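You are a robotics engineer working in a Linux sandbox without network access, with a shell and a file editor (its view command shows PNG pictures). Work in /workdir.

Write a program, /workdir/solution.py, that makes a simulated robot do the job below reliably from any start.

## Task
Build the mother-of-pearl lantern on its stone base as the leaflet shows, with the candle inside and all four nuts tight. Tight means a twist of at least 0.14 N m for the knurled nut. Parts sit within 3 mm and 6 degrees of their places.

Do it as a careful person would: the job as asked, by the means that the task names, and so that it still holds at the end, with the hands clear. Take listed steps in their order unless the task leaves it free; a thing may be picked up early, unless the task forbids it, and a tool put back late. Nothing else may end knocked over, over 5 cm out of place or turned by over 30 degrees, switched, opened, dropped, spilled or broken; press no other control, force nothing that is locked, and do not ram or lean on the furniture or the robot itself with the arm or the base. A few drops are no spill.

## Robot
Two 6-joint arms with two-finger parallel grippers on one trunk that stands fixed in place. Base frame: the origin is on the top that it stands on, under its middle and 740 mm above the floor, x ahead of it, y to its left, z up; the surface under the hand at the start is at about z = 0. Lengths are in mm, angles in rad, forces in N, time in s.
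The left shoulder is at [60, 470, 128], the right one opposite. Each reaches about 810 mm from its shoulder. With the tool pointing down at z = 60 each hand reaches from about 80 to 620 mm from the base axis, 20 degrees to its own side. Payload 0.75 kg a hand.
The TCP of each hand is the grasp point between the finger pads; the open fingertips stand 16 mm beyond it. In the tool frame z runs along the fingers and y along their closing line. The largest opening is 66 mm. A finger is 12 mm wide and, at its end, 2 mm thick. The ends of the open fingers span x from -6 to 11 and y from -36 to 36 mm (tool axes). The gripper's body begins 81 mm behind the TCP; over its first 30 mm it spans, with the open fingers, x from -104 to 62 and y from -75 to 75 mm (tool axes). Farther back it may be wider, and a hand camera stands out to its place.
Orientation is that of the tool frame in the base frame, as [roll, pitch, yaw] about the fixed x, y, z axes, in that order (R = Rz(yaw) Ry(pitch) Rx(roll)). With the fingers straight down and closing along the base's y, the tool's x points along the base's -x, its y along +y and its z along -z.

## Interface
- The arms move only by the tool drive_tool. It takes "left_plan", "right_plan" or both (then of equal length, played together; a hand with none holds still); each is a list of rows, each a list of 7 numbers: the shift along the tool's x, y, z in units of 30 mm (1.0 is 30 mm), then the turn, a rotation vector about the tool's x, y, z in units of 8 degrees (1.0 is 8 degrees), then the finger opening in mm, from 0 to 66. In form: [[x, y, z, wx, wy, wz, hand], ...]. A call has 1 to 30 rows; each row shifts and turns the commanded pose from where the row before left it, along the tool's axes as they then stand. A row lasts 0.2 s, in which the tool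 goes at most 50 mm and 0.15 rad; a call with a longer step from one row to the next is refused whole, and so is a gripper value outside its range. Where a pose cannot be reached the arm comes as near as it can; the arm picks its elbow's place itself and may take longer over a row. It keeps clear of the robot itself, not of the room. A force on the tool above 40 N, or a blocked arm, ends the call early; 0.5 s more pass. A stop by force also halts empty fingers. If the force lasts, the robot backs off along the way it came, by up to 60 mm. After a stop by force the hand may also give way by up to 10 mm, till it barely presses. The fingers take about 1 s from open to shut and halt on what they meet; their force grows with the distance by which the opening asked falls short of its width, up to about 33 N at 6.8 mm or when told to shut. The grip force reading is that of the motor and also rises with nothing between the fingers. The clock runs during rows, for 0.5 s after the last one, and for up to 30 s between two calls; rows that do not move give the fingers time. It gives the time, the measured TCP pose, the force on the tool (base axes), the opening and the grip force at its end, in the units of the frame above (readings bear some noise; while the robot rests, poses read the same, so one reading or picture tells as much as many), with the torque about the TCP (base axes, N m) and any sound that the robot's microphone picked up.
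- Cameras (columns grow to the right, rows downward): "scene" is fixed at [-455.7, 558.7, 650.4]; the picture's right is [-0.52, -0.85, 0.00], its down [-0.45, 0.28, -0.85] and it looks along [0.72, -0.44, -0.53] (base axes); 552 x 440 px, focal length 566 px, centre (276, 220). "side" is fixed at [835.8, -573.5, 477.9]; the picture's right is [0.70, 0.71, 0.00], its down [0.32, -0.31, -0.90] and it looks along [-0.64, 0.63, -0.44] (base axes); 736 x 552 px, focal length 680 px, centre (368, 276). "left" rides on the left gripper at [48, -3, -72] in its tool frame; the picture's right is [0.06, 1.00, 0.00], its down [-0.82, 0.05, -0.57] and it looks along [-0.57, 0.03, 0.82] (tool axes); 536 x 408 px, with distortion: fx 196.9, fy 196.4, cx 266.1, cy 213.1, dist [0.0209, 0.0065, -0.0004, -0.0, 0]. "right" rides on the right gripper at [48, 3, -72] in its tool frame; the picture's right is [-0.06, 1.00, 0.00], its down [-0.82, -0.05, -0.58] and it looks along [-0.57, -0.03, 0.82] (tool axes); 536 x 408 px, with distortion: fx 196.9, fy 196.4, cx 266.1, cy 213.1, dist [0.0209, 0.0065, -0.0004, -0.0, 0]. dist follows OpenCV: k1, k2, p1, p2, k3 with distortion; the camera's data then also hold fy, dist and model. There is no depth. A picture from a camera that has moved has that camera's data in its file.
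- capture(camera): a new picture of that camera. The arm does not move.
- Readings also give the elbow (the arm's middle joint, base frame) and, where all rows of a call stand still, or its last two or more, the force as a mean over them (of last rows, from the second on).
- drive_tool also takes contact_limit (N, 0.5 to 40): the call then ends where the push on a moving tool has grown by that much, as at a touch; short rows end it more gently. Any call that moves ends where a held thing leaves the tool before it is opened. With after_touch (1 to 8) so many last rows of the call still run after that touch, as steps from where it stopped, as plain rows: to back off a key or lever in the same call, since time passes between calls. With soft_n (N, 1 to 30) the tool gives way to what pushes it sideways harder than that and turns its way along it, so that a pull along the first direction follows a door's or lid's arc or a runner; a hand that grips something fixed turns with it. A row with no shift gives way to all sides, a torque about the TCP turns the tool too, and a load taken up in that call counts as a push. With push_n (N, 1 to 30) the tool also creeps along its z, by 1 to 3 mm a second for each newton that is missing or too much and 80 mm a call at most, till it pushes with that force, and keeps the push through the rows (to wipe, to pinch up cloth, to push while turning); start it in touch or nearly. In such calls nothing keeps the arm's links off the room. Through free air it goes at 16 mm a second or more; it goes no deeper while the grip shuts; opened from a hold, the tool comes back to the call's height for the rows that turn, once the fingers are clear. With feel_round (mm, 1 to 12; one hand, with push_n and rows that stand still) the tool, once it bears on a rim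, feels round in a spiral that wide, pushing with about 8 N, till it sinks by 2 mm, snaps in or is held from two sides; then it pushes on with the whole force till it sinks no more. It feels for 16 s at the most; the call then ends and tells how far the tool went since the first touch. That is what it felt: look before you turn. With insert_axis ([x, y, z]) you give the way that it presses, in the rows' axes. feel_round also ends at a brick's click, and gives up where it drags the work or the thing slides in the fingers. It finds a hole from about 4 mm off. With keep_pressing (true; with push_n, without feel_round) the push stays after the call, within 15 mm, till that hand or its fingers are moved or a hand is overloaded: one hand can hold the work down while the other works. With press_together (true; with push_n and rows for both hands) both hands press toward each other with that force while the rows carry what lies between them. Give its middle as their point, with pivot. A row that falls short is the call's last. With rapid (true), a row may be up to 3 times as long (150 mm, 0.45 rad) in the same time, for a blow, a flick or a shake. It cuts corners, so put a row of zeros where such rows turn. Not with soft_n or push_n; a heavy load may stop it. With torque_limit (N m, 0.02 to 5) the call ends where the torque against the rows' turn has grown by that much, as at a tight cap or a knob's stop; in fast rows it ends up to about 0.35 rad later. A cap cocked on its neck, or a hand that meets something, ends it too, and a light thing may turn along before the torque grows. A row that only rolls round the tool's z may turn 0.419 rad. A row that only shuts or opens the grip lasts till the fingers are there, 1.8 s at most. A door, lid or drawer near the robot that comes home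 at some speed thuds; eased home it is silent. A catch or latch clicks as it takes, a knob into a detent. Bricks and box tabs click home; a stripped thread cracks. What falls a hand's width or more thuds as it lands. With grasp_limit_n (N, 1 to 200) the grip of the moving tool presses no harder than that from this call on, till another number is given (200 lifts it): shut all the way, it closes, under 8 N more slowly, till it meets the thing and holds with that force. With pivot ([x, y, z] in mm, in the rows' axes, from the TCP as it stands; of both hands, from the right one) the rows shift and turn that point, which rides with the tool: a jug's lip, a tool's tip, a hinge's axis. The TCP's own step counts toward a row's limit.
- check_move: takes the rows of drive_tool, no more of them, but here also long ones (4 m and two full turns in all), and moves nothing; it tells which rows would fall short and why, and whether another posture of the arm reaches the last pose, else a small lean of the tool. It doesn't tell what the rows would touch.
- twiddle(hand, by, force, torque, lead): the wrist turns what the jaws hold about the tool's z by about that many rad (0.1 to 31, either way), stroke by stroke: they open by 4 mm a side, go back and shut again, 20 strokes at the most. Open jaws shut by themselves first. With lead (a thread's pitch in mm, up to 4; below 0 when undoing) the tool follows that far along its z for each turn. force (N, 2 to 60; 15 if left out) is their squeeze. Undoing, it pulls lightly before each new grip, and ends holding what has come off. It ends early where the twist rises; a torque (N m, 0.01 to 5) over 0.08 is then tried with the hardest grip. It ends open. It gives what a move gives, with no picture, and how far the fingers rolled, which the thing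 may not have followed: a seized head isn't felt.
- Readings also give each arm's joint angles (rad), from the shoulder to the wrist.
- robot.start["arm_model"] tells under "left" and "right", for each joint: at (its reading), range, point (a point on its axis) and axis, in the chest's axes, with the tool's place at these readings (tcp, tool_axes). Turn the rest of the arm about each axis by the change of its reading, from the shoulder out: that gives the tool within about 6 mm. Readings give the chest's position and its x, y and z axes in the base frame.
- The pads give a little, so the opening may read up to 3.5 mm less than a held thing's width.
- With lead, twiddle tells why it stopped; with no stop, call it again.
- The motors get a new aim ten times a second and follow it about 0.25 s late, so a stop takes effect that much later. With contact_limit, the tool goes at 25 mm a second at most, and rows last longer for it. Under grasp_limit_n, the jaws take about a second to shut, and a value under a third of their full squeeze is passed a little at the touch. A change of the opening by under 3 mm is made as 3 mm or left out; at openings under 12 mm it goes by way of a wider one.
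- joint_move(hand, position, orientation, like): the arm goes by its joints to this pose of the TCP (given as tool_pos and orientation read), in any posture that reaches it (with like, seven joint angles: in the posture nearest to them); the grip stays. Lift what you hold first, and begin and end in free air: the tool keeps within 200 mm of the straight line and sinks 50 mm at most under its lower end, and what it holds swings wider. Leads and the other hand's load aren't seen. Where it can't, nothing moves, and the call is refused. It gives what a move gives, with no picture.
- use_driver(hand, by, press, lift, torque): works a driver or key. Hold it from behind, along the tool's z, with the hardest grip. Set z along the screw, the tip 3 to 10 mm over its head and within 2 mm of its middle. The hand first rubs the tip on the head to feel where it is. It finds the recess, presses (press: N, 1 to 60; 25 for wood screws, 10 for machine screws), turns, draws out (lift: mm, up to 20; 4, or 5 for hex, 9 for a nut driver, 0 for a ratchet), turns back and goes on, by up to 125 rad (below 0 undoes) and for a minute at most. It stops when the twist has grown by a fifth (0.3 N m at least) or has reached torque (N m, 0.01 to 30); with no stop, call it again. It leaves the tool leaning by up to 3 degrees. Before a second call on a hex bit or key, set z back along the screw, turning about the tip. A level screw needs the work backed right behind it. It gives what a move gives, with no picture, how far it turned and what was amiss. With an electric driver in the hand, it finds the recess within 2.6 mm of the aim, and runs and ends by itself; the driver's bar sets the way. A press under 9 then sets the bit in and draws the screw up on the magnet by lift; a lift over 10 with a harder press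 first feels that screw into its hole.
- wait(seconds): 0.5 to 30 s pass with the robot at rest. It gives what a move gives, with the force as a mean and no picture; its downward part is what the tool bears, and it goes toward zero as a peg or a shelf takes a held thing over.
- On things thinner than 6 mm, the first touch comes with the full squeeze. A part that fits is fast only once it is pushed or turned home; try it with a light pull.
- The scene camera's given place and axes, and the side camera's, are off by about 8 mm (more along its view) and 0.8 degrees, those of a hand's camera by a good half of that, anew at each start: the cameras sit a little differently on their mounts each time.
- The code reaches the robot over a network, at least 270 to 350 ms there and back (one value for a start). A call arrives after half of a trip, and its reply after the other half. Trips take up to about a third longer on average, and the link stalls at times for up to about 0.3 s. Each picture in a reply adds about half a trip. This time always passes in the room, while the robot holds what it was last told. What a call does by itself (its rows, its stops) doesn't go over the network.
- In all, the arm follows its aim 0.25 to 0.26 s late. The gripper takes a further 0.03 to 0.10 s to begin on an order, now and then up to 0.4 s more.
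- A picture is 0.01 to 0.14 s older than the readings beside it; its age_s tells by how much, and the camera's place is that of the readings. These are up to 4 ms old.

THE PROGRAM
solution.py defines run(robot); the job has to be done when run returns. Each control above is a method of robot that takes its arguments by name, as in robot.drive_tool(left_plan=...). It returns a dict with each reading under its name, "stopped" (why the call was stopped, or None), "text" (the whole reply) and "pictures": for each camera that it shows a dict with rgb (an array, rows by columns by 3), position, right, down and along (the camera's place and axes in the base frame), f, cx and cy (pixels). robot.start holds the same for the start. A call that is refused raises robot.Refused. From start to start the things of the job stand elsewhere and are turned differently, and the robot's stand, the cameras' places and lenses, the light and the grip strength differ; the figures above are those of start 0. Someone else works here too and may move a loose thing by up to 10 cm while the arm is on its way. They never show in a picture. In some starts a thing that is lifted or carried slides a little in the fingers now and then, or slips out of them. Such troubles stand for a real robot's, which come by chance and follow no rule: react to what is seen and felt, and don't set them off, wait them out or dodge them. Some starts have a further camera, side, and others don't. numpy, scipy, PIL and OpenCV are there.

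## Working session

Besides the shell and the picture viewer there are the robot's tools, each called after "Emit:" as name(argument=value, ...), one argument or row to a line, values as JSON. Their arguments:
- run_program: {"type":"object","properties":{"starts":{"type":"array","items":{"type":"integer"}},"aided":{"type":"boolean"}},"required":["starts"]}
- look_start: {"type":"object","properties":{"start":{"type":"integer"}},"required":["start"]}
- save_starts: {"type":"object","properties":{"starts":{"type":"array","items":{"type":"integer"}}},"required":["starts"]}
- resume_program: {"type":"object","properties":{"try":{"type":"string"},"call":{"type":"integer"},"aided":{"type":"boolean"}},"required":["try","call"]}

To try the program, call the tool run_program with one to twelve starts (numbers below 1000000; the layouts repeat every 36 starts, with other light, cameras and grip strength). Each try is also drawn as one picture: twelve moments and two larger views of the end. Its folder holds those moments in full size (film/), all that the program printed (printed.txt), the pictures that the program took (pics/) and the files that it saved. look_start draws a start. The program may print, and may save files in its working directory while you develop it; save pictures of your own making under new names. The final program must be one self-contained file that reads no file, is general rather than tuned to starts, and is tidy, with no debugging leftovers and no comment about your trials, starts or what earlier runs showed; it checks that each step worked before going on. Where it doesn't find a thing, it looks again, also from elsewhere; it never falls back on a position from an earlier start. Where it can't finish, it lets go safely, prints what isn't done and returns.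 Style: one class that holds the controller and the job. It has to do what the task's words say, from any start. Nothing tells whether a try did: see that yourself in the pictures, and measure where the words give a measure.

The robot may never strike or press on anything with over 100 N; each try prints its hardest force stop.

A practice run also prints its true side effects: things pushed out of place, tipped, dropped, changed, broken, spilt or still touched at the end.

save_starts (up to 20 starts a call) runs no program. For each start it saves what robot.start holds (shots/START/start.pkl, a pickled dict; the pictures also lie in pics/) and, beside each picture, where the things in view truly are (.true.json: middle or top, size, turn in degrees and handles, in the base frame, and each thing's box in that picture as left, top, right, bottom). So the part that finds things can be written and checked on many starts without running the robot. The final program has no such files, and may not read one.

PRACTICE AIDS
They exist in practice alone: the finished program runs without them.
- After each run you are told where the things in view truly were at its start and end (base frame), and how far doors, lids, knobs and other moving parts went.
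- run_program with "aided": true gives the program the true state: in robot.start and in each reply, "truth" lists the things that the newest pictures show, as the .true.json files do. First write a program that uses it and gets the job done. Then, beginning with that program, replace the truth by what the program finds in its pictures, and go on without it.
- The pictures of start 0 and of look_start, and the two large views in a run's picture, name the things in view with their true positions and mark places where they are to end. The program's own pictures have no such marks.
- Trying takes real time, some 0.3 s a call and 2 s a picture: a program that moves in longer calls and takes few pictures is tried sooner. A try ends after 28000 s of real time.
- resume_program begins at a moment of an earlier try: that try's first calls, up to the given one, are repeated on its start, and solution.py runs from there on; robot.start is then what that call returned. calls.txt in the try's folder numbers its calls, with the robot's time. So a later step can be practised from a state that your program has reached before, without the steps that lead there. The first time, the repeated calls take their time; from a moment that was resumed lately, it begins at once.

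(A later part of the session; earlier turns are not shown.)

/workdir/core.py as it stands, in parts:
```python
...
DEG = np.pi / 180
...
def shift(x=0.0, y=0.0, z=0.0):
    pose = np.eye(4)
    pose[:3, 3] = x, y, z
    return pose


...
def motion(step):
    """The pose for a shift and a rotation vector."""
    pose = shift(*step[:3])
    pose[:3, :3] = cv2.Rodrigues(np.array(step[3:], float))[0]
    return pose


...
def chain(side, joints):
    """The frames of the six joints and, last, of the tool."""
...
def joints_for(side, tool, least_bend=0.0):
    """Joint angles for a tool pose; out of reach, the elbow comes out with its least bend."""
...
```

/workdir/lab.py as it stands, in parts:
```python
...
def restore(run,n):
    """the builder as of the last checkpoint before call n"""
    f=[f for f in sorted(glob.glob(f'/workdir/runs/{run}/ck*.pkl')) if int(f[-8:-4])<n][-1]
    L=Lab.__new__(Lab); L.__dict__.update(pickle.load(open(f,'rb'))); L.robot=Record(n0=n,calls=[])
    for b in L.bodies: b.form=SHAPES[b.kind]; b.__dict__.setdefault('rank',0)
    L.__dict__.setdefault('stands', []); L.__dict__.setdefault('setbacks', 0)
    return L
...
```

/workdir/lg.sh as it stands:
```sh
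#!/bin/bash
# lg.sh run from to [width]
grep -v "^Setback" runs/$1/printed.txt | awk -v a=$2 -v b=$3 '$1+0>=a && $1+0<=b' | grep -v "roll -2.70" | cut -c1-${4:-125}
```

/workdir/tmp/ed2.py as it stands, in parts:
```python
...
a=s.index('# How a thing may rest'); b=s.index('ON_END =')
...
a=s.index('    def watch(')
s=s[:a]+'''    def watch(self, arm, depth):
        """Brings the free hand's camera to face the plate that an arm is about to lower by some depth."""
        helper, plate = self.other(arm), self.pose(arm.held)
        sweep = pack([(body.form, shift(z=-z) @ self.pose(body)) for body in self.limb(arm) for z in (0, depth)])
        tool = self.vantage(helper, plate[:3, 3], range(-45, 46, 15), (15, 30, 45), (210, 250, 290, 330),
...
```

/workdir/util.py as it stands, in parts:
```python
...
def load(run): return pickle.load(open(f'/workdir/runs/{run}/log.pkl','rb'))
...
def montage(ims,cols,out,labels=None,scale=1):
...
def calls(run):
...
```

View /workdir/tmp/a.jpg

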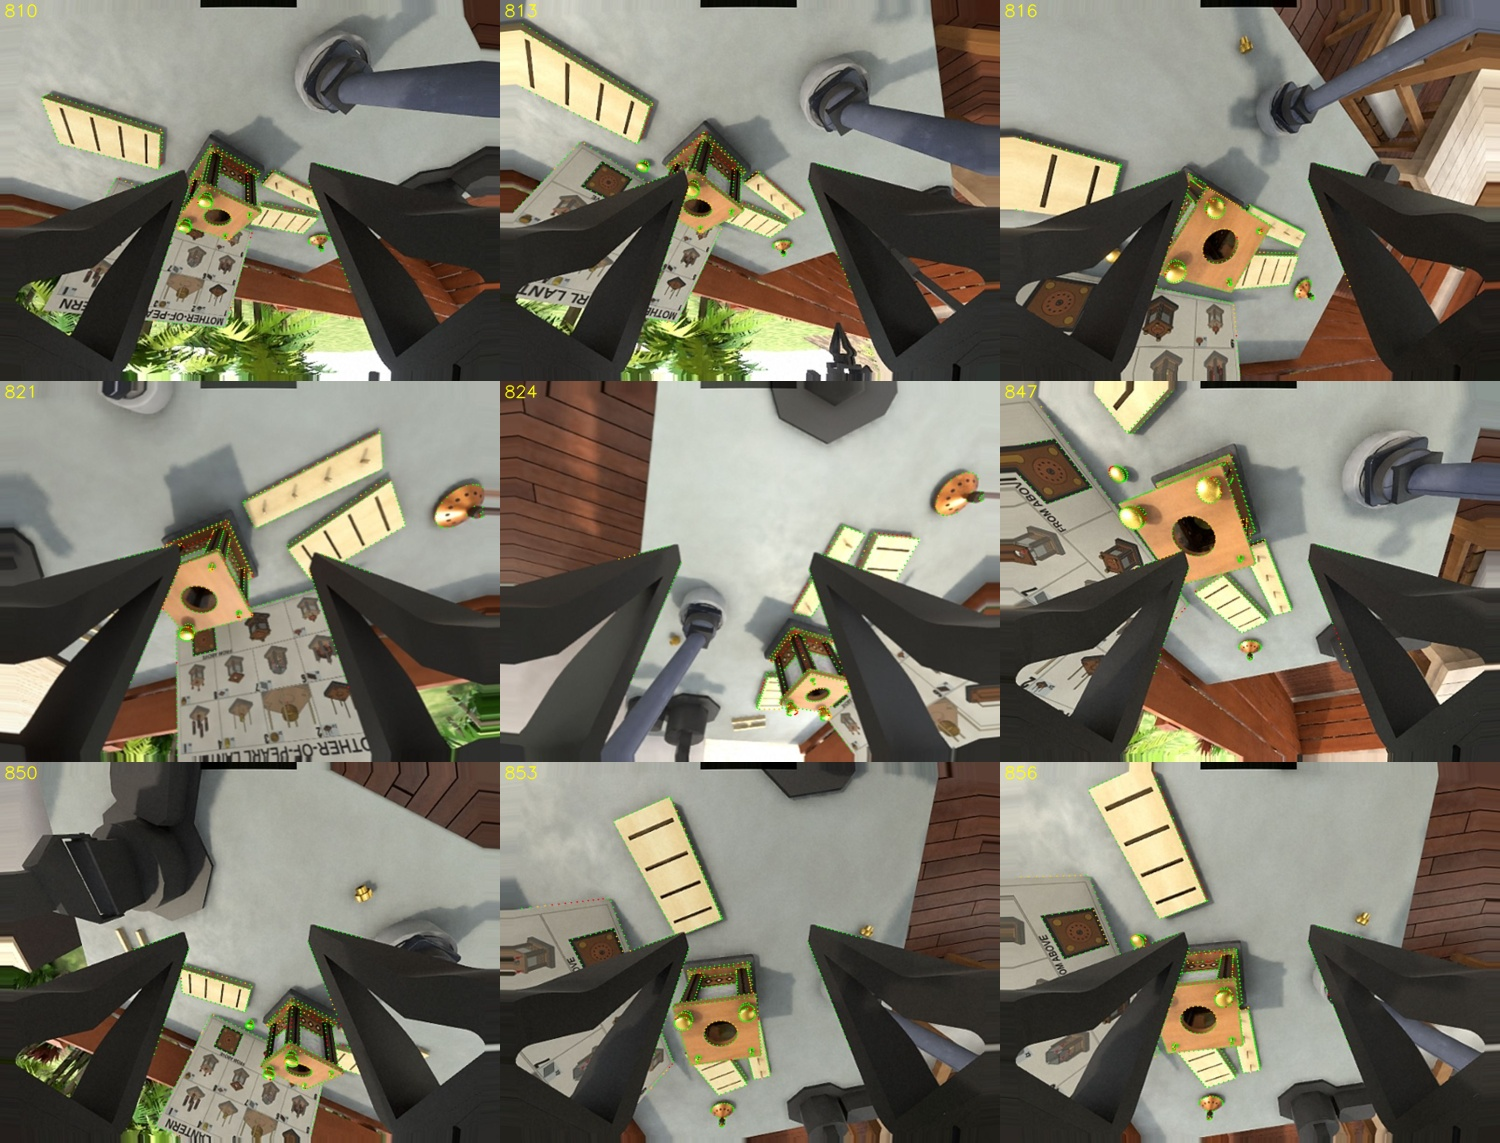

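```bash
cd /workdir && for r in 75 86 88 89 90 92 93; do echo == $r; grep "TROUBLE\|STOP s" runs/021_start$r/printed.txt | grep -v "no hand can\|did not get the nut" | cut -c1-100 | tr '\n' ';'; echo; done; ./lg.sh 021_start88 799 826 150; echo; for r in 75 86 88 89 90 92 93 74; do echo $r $(grep "LEAVE panel" runs/021_start$r/printed.txt | awk '{printf "%s%s/d%s ", $5,$7,$NF}'); done
```

```text
== 75
 125 TROUBLE the candle is not where it was; 427 TROUBLE the panel does not go in; 498 TROUBLE the panel does not go in; 571 TROUBLE the panel does not go in;1108 STOP stopped in row 6 (right hand): the held thing left the tool; the commanded pose is now the;1110 TROUBLE the nut slipped out of the fingers;1371 TROUBLE the cowl has slid in the fingers;
== 86

== 88
 395 TROUBLE the panel does not go in; 818 STOP stopped in row 21 (right hand): the force on the tool passed its limit at 40 N (the readin; 820 TROUBLE the right arm was stopped: stopped in row 21 (right hand): the force on the tool passed; 824 TROUBLE the nut has slid in the fingers;
== 89
 384 TROUBLE the panel is not where it was left; 571 TROUBLE the frame has slid in the fingers; 895 STOP stopped in row 6 (right hand): the held thing left the tool; the commanded pose is now the; 897 TROUBLE the nut slipped out of the fingers;
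== 90
 670 TROUBLE the nut does not go in; 795 TROUBLE the nut has slid in the fingers; 812 TROUBLE the nut is not where it was; 817 STOP stopped in row 13 (right hand): the arm was blocked (upper arm on something outside); the ;
== 92
 325 TROUBLE the panel has slid in the fingers; 427 TROUBLE the panel is stuck 13 mm above its place; 446 TROUBLE the panel has slid in the fingers;1109 TROUBLE the cowl is not where it was;
== 93
 440 TROUBLE the panel does not go in; 498 TROUBLE the panel has slid in the fingers;
 799 held (-0.4 -0.1 -1.2 | 0.1 0.3 0.0) share 0.62
 799 LEAVE nut 1 right tilt 0 [290.  44. 145.] seat 3 q [1.14 0.71 0.7  0.02 1.64 0.13] cost 3.9 drop 0
 804   to 13.5: (-1.6 0.3 12.0 | 0.1 -0.7 0.2) share 0.54 (-0.2 0.0 0.2 | 0.1 0.6 0.0)
 806   to 4.0: (-0.7 -0.4 7.3 | -0.2 -0.1 0.3) share 0.55 (-0.0 -0.0 -0.1 | 0.0 0.5 -0.0)
 807   roll 2.70 -> 2.695 20.4 [-3.1, -7.7, -8.9] twist 0.03 
 810   pulled (-1.4 -1.3 15.9 | -0.3 0.2 51.0)
 813   to 16.5: (-0.7 0.0 18.2 | 0.1 -0.9 -0.1) share 0.59 (-0.4 0.0 0.2 | 0.1 1.0 0.0)
 815   to 13.5: (-0.4 -0.4 11.8 | 0.1 -0.6 0.0) share 0.57 (0.0 0.0 -0.1 | -0.0 0.2 0.0)
 817   to 4.0: (-1.0 -0.5 8.0 | -0.1 0.6 -0.3) share 0.52 (-0.1 -0.0 -0.4 | -0.0 -0.2 -0.0)
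 818 STOP stopped in row 21 (right hand): the force on the tool passed its limit at 40 N (the readings are from after the stop); the commanded pose is
 820 TROUBLE the right arm was stopped: stopped in row 21 (right hand): the force on the tool passed its limit at 40 N (the readings are from after th
 821 LEAVE nut 1 right tilt -0 [290.  44. 145.] seat 3 q [1.14 0.68 0.75 0.01 1.6  0.13] cost 4.4 drop 0
 824 TROUBLE the nut has slid in the fingers
 824 LEAVE nut 1 right tilt 6 [160. -40.   0.] seat None q [1.33 0.36 1.79 0.04 0.92 0.02] cost 0.0 drop 0

75 right23/d20 right36/d26 left47/d24 left52/d0 left55/d0 left56/d0 right-7/d6 left35/d0 right-6/d6
86 right23/d18 left37/d26 right-0/d10 left37/d0 right-7/d6
88 left-0/d12 left-0/d12 left12/d20 left36/d24 left37/d0 right1/d12
89 left-6/d4 left0/d10 left25/d20 left36/d24
90 left-6/d8 left-6/d8 left-6/d6 left-6/d6
92 left-0/d10 left-6/d6 left-4/d4 left12/d4 left34/d24 right-6/d8 right-3/d12
93 left-6/d4 left-0/d10 left25/d20 left36/d24 left39/d0 right-1/d10 right1/d8
74 left0/d12 left-6/d6 left23/d20 left-0/d0 right-7/d6
```

```bash
cd /workdir && ./lg.sh 021_start90 640 700 150; echo; ./lg.sh 021_start90 770 850 250 | grep -v "roll\|nut at"; echo; ./lg.sh 021_start89 360 412 150
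```

```text
 641   to 4.0: (-0.9 -1.1 7.3 | -0.4 0.8 -0.0) share 0.52 (-0.3 0.0 -0.3 | -0.2 -0.4 -0.0)
 642   roll 2.70 -> 2.695 20.6 [6.9, 15.5, 4.5] twist 0.01 
 645   pulled (-1.1 -1.6 16.7 | -0.1 0.7 51.0)
 648   to 16.5: (-2.0 -1.4 16.4 | -0.2 0.3 0.2) share 0.51 (-0.2 0.1 -0.4 | -0.2 -0.4 -0.0)
 650   to 13.5: (-1.3 -0.4 9.9 | 0.1 -0.4 -0.1) share 0.52 (0.0 -0.0 -0.1 | -0.0 0.2 0.0)
 652   to 4.0: (-0.8 -0.9 6.8 | -0.2 -0.6 -0.3) share 0.52 (-0.2 -0.0 -0.0 | -0.1 0.8 0.0)
 653   roll 2.70 -> 2.695 20.6 [6.3, 12.0, 1.3] twist 0.04 
 656   pulled (0.0 -1.7 12.9 | -0.0 -1.0 51.1)
 659   to 16.5: (0.1 -1.9 16.3 | -0.3 -1.9 0.2) share 0.53 (0.0 0.0 -0.4 | -0.2 1.7 -0.0)
 661   to 13.5: (-1.5 -0.4 13.8 | -0.1 -0.2 0.0) share 0.51 (0.0 -0.0 -0.0 | -0.0 -0.1 0.0)
 663   to 4.0: (-0.9 -0.9 7.4 | -0.3 -0.2 -0.2) share 0.51 (-0.4 -0.1 0.3 | -0.1 0.6 -0.0)
 664   roll 2.70 -> 2.693 20.8 [11.7, 26.0, 9.6] twist 0.03 
 667   pulled (-0.8 -1.7 12.3 | 2.0 -0.6 51.2)
 670   to 16.5: (-0.8 -1.7 16.3 | -0.1 -1.2 0.1) share 0.51 (-0.2 -0.1 -0.3 | -0.2 1.2 -0.0)
 670 TROUBLE the nut does not go in
 670 LEAVE nut 2 right tilt -3 [120. -40.   0.] seat None q [1.4  0.45 1.65 0.09 1.1  0.06] cost 0.0 drop 0
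 675   to 5.0: (0.2 -0.6 4.3 | 0.1 -0.6 0.3) share 0.44 (0.0 0.0 -0.3 | 0.1 0.8 0.0)
 677   to -1.5: (0.7 -0.7 -1.5 | 0.1 -1.3 -0.1) share 0.42 (0.0 -0.0 -0.4 | 0.2 1.4 0.0)
 680 left (-1.1 -0.2 0.0 | 0.0 0.0 -0.0) share 0.66
 680 TAKE nut 2 left tilt 0 [120. -41.   0.] seat None q [-1.45  0.66  1.27  0.01  1.21  0.03] cost 0.0 drop 0
 686 confirm 1.0054842172148866 1.0054842172148866
 688 take miss [-0.5  0.4 -0.8] [-0.   0.2  0. ] share 0.90
 689 gripped 20.6 of 22.0 33.4
 691 held (-0.5 -0.2 -0.4 | 0.1 -0.4 0.0) share 0.71
 691 LEAVE nut 2 left tilt -0 [373. 144. 145.] seat 2 q [-0.81  0.32  1.34  0.01  1.49  0.16] cost 0.5 drop 0
 697   to 13.5: (-0.1 0.2 13.9 | -0.3 -0.2 0.1) share 0.57 (-0.2 -0.1 0.3 | -0.1 0.1 -0.0)
 699   to 4.0: (0.7 -0.2 5.9 | -0.3 -0.7 0.2) share 0.55 (-0.2 -0.1 0.2 | -0.2 0.7 -0.0)
 700   roll 2.70 -> 2.691 20.6 [-0.3, -0.4, 5.7] twist 0.06 

 773 confirm 0.668477049964675 0.668477049964675
 775 take miss [ 0.2 -0.6 -0.3] [ 0.1  0.1 -0.1] share 0.70
 776 gripped 20.4 of 22.0 33.4
 778 held (-0.6 -0.1 0.3 | 0.1 -0.2 0.0) share 0.53
 778 LEAVE nut 4 right tilt -0 [283.  59. 145.] seat 0 q [1.16 0.75 0.62 0.05 1.63 0.08] cost 5.4 drop 0
 784   to 13.5: (-1.3 -0.5 13.9 | -0.0 -0.3 -0.0) share 0.49 (0.0 0.0 -0.1 | -0.0 0.3 -0.0)
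 786   to 4.0: (-1.3 -0.5 7.8 | -0.2 -0.4 0.0) share 0.50 (-0.5 0.0 0.1 | -0.1 1.0 -0.0)
 788   wiggle 4.0: (-0.8 -0.4 6.6 | -0.1 -1.6 0.0) share 0.54 (-0.5 0.0 -0.2 | -0.1 1.9 -0.0)
 792   pulled (-1.9 -0.3 11.6 | 1.5 -2.0 50.9)
 795   to 16.5: (-0.6 -0.6 15.5 | 0.0 -3.4 -0.3) share 0.54 (-0.5 -0.0 -0.5 | -0.1 3.3 -0.0)
 795 TROUBLE the nut has slid in the fingers
 796 LEAVE nut 4 right tilt -4 [120. -40.   0.] seat None q [1.41 0.46 1.63 0.08 1.13 0.07] cost 0.0 drop 0
 801   to 5.0: (-0.8 0.5 3.9 | 0.2 -0.6 0.0) share 0.48 (-0.0 -0.0 -0.2 | 0.0 0.9 0.0)
 803   to -1.5: (0.2 0.5 -1.0 | 0.3 -1.0 0.0) share 0.45 (-0.0 -0.1 -0.2 | 0.2 1.2 0.0)
 806 left (-1.6 0.8 0.0 | 0.0 0.0 0.0) share 0.69
 806 TAKE nut 4 left tilt 0 [119. -41.   0.] seat None q [-1.45  0.66  1.27  0.01  1.21  0.03] cost 0.0 drop 0
 812 confirm 0.022310017951528118 0.022310017951528118
 812 TROUBLE the nut is not where it was
 817 STOP stopped in row 13 (right hand): the arm was blocked (upper arm on something outside); the commanded pose is now the measured one [ 192. -450.  255.]
 825 discover nut 4 [201. -70.   0.] [0. 0. 1.] rank 0 [0.83, 0.81]
 834 discover nut 4 [201. -70.   0.] [0. 0. 1.] rank 0 [0.85, 0.84, 0.72]
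 834 TAKE nut 4 left tilt 0 [201. -70.   0.] seat None q [-1.32  0.84  0.94  0.01  1.36 -0.09] cost 0.0 drop 0
 840 confirm 0.9916288716368545 0.9916288716368545
 842 take miss [-0.6  0.  -2.4] [ 0.  -0.2  0.1] share 0.98
 844 take miss [-0.1 -0.2 -1. ] [ 0.  -0.1  0.1] share 0.96
 845 gripped 20.6 of 22.0 32.9
 847 held (-0.3 -0.1 1.1 | -0.2 -0.2 -0.0) share 0.76
 847 LEAVE nut 4 left tilt -0 [284.  58. 145.] seat 0 q [-1.07  0.38  1.24  0.    1.52 -0.12] cost 0.1 drop 0

 361 held (0.2 0.0 0.5 | -0.1 -0.4 -0.0) share 0.61
 361 LEAVE panel 1 left tilt 36 [334. -47.  36.] seat 2 q [-1.25  0.75  1.04  0.64  1.24 -1.39] cost 7.3 drop 24
 371   to 104.2: (-1.1 -0.2 102.4 | -0.0 -0.7 -0.5) share 0.57 (0.1 0.0 0.7 | -0.2 0.8 -0.1)
 374   to 94.2: (-1.0 -0.0 94.3 | 0.0 -0.5 -0.2) share 0.55 (0.3 0.1 0.8 | -0.2 0.8 -0.3)
 377   to 82.2: (-1.3 -0.8 83.5 | -0.2 0.2 -0.2) share 0.55 (0.2 0.1 0.3 | -0.2 0.2 -0.3)
 380   to 24.0: (1.6 -1.4 33.5 | -0.8 -1.3 -0.3) share 0.50 (0.1 0.1 0.2 | -0.1 1.1 -0.3)
 383 left (-0.0 -0.2 10.7 | 0.0 -0.0 0.0) share 0.17
 384 left (-0.0 -0.2 15.2 | 0.1 0.1 -0.2) share 0.14
 384 TROUBLE the panel is not where it was left
 396 discover panel 1 [333. -47.  36.] [ 0. -0.  1.] rank 0 [0.4, 0.46, 0.58]
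 405 discover panel 1 [333. -48.  36.] [-0.   -0.01  1.  ] rank 0 [0.63, 0.43, 0.64]
 405 TAKE pane 1 right tilt 12 [ 348. -266.    5.] seat None q [ 0.7   0.05  2.12 -0.19  0.81  0.86] cost 0.1 drop 0
 408 confirm 0.7681413305741327 0.8531745034481171
 410 take miss [-0.6  1.1 -0.5] [-0.1 -0.1 -0.2] share 0.70
 411 gripped 3.0 of 4.0 32.8
```

```bash
cd /workdir && python - <<'EOF'
import sys; sys.path.insert(0,'/workdir')
from lab import *
start,cs=calls('021_start90')
for n in range(812,828):
    name,kw,out=cs[n-1]
    if name!='capture':
        side='left' if 'left_plan' in kw or kw.get('hand')=='left' else 'right'
        print(n,name,side,len(kw.get(side+'_plan',[])), out if isinstance(out,str) else (out[side+'_tool_pos'],out[side+'_joint angles'],out[side+'_elbow'],out[side+'_ft_force'],out['stopped']))
print(cs[816][2]['text'][-700:])
L=restore('021_start90',813)
arm=L.arms['right']; T=chain('right',arm.aim)[6]; print(arm.aim)
name,kw,out=cs[816]
print(cs[815][1])
T=shift(*cs[815][1]['position']); T[:3,:3]=Rotation.from_euler('xyz',cs[815][1]['orientation']).as_matrix()
for i,r in enumerate(kw['right_plan']):
    T=T@motion(np.array(r[:6])*([30]*3+[8*DEG]*3)); q=joints_for('right',T); print(i+1,T[:3,3].round(),q.round(2),chain('right',q)[2][:3,3].round())
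EOF
```

```text
813 joint_move left 0 ([121.1, -39.5, 63.8], [1.452, 0.621, 0.0, 1.199, -0.003, 1.325, -0.031], [86.0, 249.0, 337.0], [1.5, -4.8, 5.7], None)
814 drive_tool left 30 ([439.5, 184.1, 340.0], [0.651, 0.333, 0.0, 0.752, -0.014, 1.775, 0.024], [183.0, 376.2, 392.0], [-0.4, 0.0, -9.2], None)
815 drive_tool left 29 ([278.6, 472.2, 279.8], [-0.002, -0.389, 0.0, 1.791, -0.009, 1.833, 0.086], [1.1, 470.2, 428.0], [9.5, 1.2, 8.1], None)
816 joint_move right 0 ([275.6, -461.9, 280.3], [-0.024, -0.4, 0.0, 1.799, 0.068, 1.833, -0.045], [-1.9, -469.1, 428.1], [2.6, 0.3, 1.5], None)
817 drive_tool right 30 ([186.8, -441.4, 252.1], [0.384, -0.693, 0.0, 2.087, -0.108, 1.854, -0.209], [-75.1, -524.9, 397.0], [2.7, -5.7, -0.7], 'stopped in row 13 (right hand): the arm was blocked (upper arm on something outside); the commanded pose is now the measured one')
818 joint_move right 0 ([186.2, -440.3, 252.1], [0.384, -0.693, 0.0, 2.087, -0.103, 1.854, -0.215], [-75.1, -524.9, 397.0], [-1.8, -0.5, -1.5], None)
819 drive_tool right 2 ([186.3, -440.4, 252.2], [0.384, -0.693, 0.0, 2.087, -0.103, 1.854, -0.215], [-75.1, -524.9, 397.0], [-2.3, 0.0, -3.2], None)
820 joint_move right 0 ([186.3, -440.4, 252.2], [0.384, -0.693, 0.0, 2.086, -0.103, 1.854, -0.215], [-75.1, -524.9, 397.0], [-1.5, 0.0, -2.5], None)
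821 drive_tool right 17 ([159.1, -110.3, 195.5], [1.119, -0.002, 0.0, 1.723, 0.354, 1.374, -0.429], [86.1, -417.1, 428.0], [-4.6, -13.0, -3.9], None)
823 joint_move right 0 ([159.4, -109.4, 195.7], [1.119, 0.0, 0.0, 1.721, 0.354, 1.372, -0.429], [85.8, -416.0, 427.9], [-4.5, -10.8, -4.1], None)
824 drive_tool right 6 ([187.3, -97.4, 192.7], [0.997, 0.168, 0.0, 1.56, 0.497, 1.55, -0.314], [119.0, -379.2, 414.1], [-9.7, -12.8, -6.4], None)
826 joint_move right 0 ([187.6, -97.0, 193.1], [0.997, 0.169, 0.0, 1.559, 0.497, 1.55, -0.314], [119.0, -378.0, 413.9], [-8.2, -10.6, -4.4], None)
827 drive_tool right 9 ([186.2, -54.9, 72.4], [1.353, 0.445, 0.0, 1.487, -0.171, 1.37, -0.061], [99.9, -291.0, 373.0], [-3.0, -12.7, 0.3], None)
 [186.8, -441.4, 252.1]
right_orientation: [-3.058, -0.124, -2.58]
right_ft_force: [2.7, -5.7, -0.7]
right_torque: [0.01, -0.27, 0.03]
right_opening: 65.9
right_finger_force: 0.1
right_joint angles: [0.384, -0.693, 0.0, 2.087, -0.108, 1.854, -0.209]
right_elbow: [-75.1, -524.9, 397.0]
right joints allow a turn about the tool's z of: [3.142, -2.793]
the right upper arm leant on something, up to 54 N
chest position: [0.1, 0.1, 128.0]
chest axes: [[1.0, 0.0001, 0.0], [-0.0001, 1.0, 0.0], [0.0, 0.0, 1.0]]
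hardest press of base, trunk or arm so far: 53 N
stops so far: 1
stopped in row 13 (right hand): the arm was blocked (upper arm on something outside); the commanded pose is now the measured one
[-0.02 -0.41  1.8   0.07  1.83 -0.05]
{'hand': 'right', 'position': [274.78322518851223, -461.8392483470183, 284.2285970801815], 'orientation': [3.071417491088104, -0.06939490427533368, -3.099428188963893], 'like': [-0.022919989904140795, -0.4129841763566798, 0.0, 1.7953395627485942, 0.06782975363770066, 1.8324690538301498, -0.04749489805819875]}
1 [ 265. -462.  285.] [-0.03 -0.44  1.81  0.07  1.85 -0.05] [ -13. -468.  425.]
2 [ 252. -462.  287.] [-0.03 -0.48  1.84  0.07  1.86 -0.04] [ -26. -468.  422.]
3 [ 225. -461.  288.] [-0.03 -0.56  1.89  0.07  1.9  -0.04] [ -50. -467.  414.]
4 [ 199. -460.  287.] [-0.03 -0.65  1.94  0.07  1.93 -0.04] [ -73. -467.  403.]
5 [ 173. -459.  284.] [-0.03 -0.73  1.99  0.07  1.97 -0.03] [ -96. -466.  391.]
6 [ 155. -458.  280.] [-0.   -0.79  2.03  0.06  1.99 -0.04] [-111. -470.  382.]
7 [ 165. -456.  272.] [ 0.09 -0.76  2.05  0.03  1.95 -0.08] [-101. -484.  388.]
8 [ 171. -452.  266.] [ 0.17 -0.74  2.06 -0.01  1.93 -0.12] [ -95. -497.  390.]
9 [ 177. -447.  260.] [ 0.26 -0.72  2.07 -0.04  1.9  -0.15] [ -87. -509.  393.]
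10 [ 182. -442.  255.] [ 0.34 -0.7   2.08 -0.08  1.87 -0.19] [ -79. -520.  396.]
11 [ 188. -435.  249.] [ 0.43 -0.68  2.09 -0.11  1.84 -0.23] [ -70. -529.  399.]
12 [ 192. -427.  244.] [ 0.51 -0.66  2.11 -0.14  1.82 -0.26] [ -60. -538.  401.]
13 [ 196. -419.  238.] [ 0.6  -0.65  2.12 -0.18  1.79 -0.3 ] [ -50. -545.  404.]
14 [ 200. -409.  233.] [ 0.69 -0.63  2.13 -0.21  1.76 -0.33] [ -39. -551.  406.]
15 [ 203. -399.  228.] [ 0.77 -0.61  2.14 -0.25  1.74 -0.37] [ -28. -555.  408.]
16 [ 204. -388.  223.] [ 0.86 -0.59  2.15 -0.28  1.71 -0.41] [ -17. -559.  411.]
17 [ 205. -376.  218.] [ 0.94 -0.57  2.16 -0.32  1.68 -0.44] [  -6. -561.  413.]
18 [ 205. -363.  213.] [ 1.03 -0.55  2.18 -0.35  1.66 -0.48] [   5. -561.  415.]
19 [ 203. -350.  209.] [ 1.11 -0.54  2.19 -0.39  1.63 -0.51] [  15. -561.  417.]
20 [ 200. -336.  204.] [ 1.2  -0.52  2.2  -0.42  1.6  -0.55] [  25. -560.  418.]
21 [ 195. -322.  200.] [ 1.29 -0.5   2.21 -0.46  1.58 -0.59] [  35. -557.  420.]
22 [ 189. -308.  196.] [ 1.37 -0.48  2.22 -0.49  1.55 -0.62] [  43. -554.  422.]
23 [ 185. -301.  194.] [ 1.42 -0.47  2.23 -0.51  1.54 -0.64] [  47. -552.  423.]
24 [ 181. -294.  192.] [ 1.46 -0.46  2.24 -0.53  1.52 -0.66] [  51. -549.  423.]
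25 [ 176. -287.  190.] [ 1.5  -0.45  2.24 -0.54  1.51 -0.68] [  55. -547.  424.]
26 [ 171. -280.  187.] [ 1.54 -0.44  2.25 -0.56  1.5  -0.69] [  58. -544.  425.]
27 [ 166. -273.  185.] [ 1.59 -0.43  2.25 -0.58  1.48 -0.71] [  61. -542.  425.]
28 [ 160. -267.  183.] [ 1.63 -0.42  2.26 -0.6   1.47 -0.73] [  64. -539.  426.]
29 [ 153. -260.  181.] [ 1.67 -0.42  2.27 -0.61  1.46 -0.75] [  67. -536.  427.]
30 [ 147. -254.  179.] [ 1.72 -0.41  2.27 -0.63  1.44 -0.77] [  69. -533.  427.]
```

```bash
cd /workdir && cat > tmp/leant.py <<'EOF'
import sys; sys.path.insert(0,'/workdir')
from lab import *
import re
for run in sorted(sum((glob.glob('/workdir/runs/%s_*'%r) for r in sys.argv[1:]),[])):
    st,cs=pickle.load(open(run+'/calls.pkl','rb'))
    mv=pickle.load(open(run+'/moves.pkl','rb'))
    cks=sorted(glob.glob(run+'/ck*.pkl'))
    by=pickle.load(open(cks[0],'rb'))['base'].local[1,3] if cks else 0
    E={'left':[],'right':[]}
    for m in mv:
        for q in m['path']: E[m['side']].append(chain(m['side'],q)[2][:3,3])
    s=''
    for side in E:
        e=np.array(E[side]); sg=1 if side=='left' else -1
        s+=' %s minx %s outy %s'%(side[0],e[e[:,0].argmin()].round()[:2],e[(sg*e[:,1]).argmax()].round()[:2])
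    notes=[(i+1,l) for i,(n,kw,o) in enumerate(cs) if isinstance(o,dict) for l in o['text'].split('\n') if 'leant' in l or 'thud' in l or 'crack' in l]
    print(run[-11:],'%4.0f'%by,s,notes[:3])
EOF
python tmp/leant.py 018 021
```

```text
018_start36   -1  l minx [-106.  475.] outy [ 45. 567.] r minx [  -2. -465.] outy [  39. -495.] []
018_start39 -100  l minx [-23. 465.] outy [ 59. 523.] r minx [-104. -476.] outy [  -4. -557.] []
018_start40 -100  l minx [ -7. 495.] outy [  6. 534.] r minx [ -24. -533.] outy [ -24. -533.] []
018_start41   -1  l minx [-24. 547.] outy [ 49. 554.] r minx [  -3. -466.] outy [  21. -528.] []
018_start42  -51  l minx [-19. 493.] outy [ 34. 501.] r minx [  -2. -465.] outy [  50. -509.] []
018_start44   -1  l minx [ -2. 465.] outy [ 23. 551.] r minx [-102. -477.] outy [ -15. -511.] []
018_start45  -49  l minx [-103.  473.] outy [-32. 548.] r minx [-105. -478.] outy [  17. -567.] []
018_start47  -52  l minx [-11. 514.] outy [106. 674.] r minx [-109. -475.] outy [ 112. -591.] []
018_start48  100  l minx [-68. 531.] outy [-32. 559.] r minx [  -2. -465.] outy [  49. -514.] []
018_start49   -2  l minx [-48. 465.] outy [ 12. 538.] r minx [ -58. -464.] outy [  86. -529.] []
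018_start51    1  l minx [ -7. 492.] outy [ 25. 519.] r minx [ -51. -465.] outy [ -12. -499.] []
018_start58  -52  l minx [-18. 475.] outy [ 76. 513.] r minx [-106. -479.] outy [   5. -568.] []
021_start73  -99  l minx [ -2. 465.] outy [ 47. 492.] r minx [  -2. -465.] outy [  60. -485.] []
021_start74  -51  l minx [-47. 483.] outy [ 74. 526.] r minx [ -48. -466.] outy [   1. -547.] []
021_start75 -100  l minx [ -2. 465.] outy [ 59. 522.] r minx [  -2. -465.] outy [  20. -514.] []
021_start79 -100  l minx [-39. 485.] outy [306. 601.] r minx [ -47. -481.] outy [  80. -526.] []
021_start82   -0  l minx [-22. 465.] outy [ 14. 509.] r minx [  -2. -465.] outy [  14. -598.] []
021_start86  -97  l minx [ -2. 465.] outy [ 62. 483.] r minx [ -10. -492.] outy [  12. -527.] []
021_start88    1  l minx [-69. 511.] outy [ 24. 512.] r minx [ -77. -520.] outy [ -47. -562.] []
021_start89   -3  l minx [ -2. 465.] outy [ 39. 498.] r minx [  -2. -465.] outy [  58. -492.] []
021_start90   98  l minx [-76. 482.] outy [-41. 512.] r minx [ -71. -525.] outy [ -62. -526.] [(817, 'the right upper arm leant on something, up to 54 N'), (818, 'the right upper arm leant on something, up to 14 N'), (821, 'the right upper arm leant on something, up to 18 N')]
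021_start91  -98  l minx [-16. 361.] outy [242. 565.] r minx [  -2. -465.] outy [  62. -483.] []
021_start92    1  l minx [-107.  472.] outy [ 24. 540.] r minx [  -6. -496.] outy [  -3. -496.] []
021_start93   -1  l minx [-104.  471.] outy [ 19. 521.] r minx [-199. -478.] outy [ -67. -559.] []
```

```bash
cd /workdir && ls runs/021_start90/film | head -20; python - <<'EOF'
import cv2,glob
from util import *
ims=[cv2.imread(f) for f in sorted(glob.glob('/workdir/runs/021_start90/pics/000_*.png')) if 'scene' in f or 'side' in f]
ims+= [cv2.imread(f) for f in sorted(glob.glob('/workdir/shots/18/pics/*.png')) if 'scene' in f or 'side' in f]
print(len(ims)); montage(ims,2,'tmp/a.jpg',None,1.0)
EOF
```

```text
00_0s.png
01_44s.png
02_101s.png
03_209s.png
04_341s.png
05_535s.png
06_785s.png
07_977s.png
08_1207s.png
09_1571s.png
10_1939s.png
11_2293s.png
4
```

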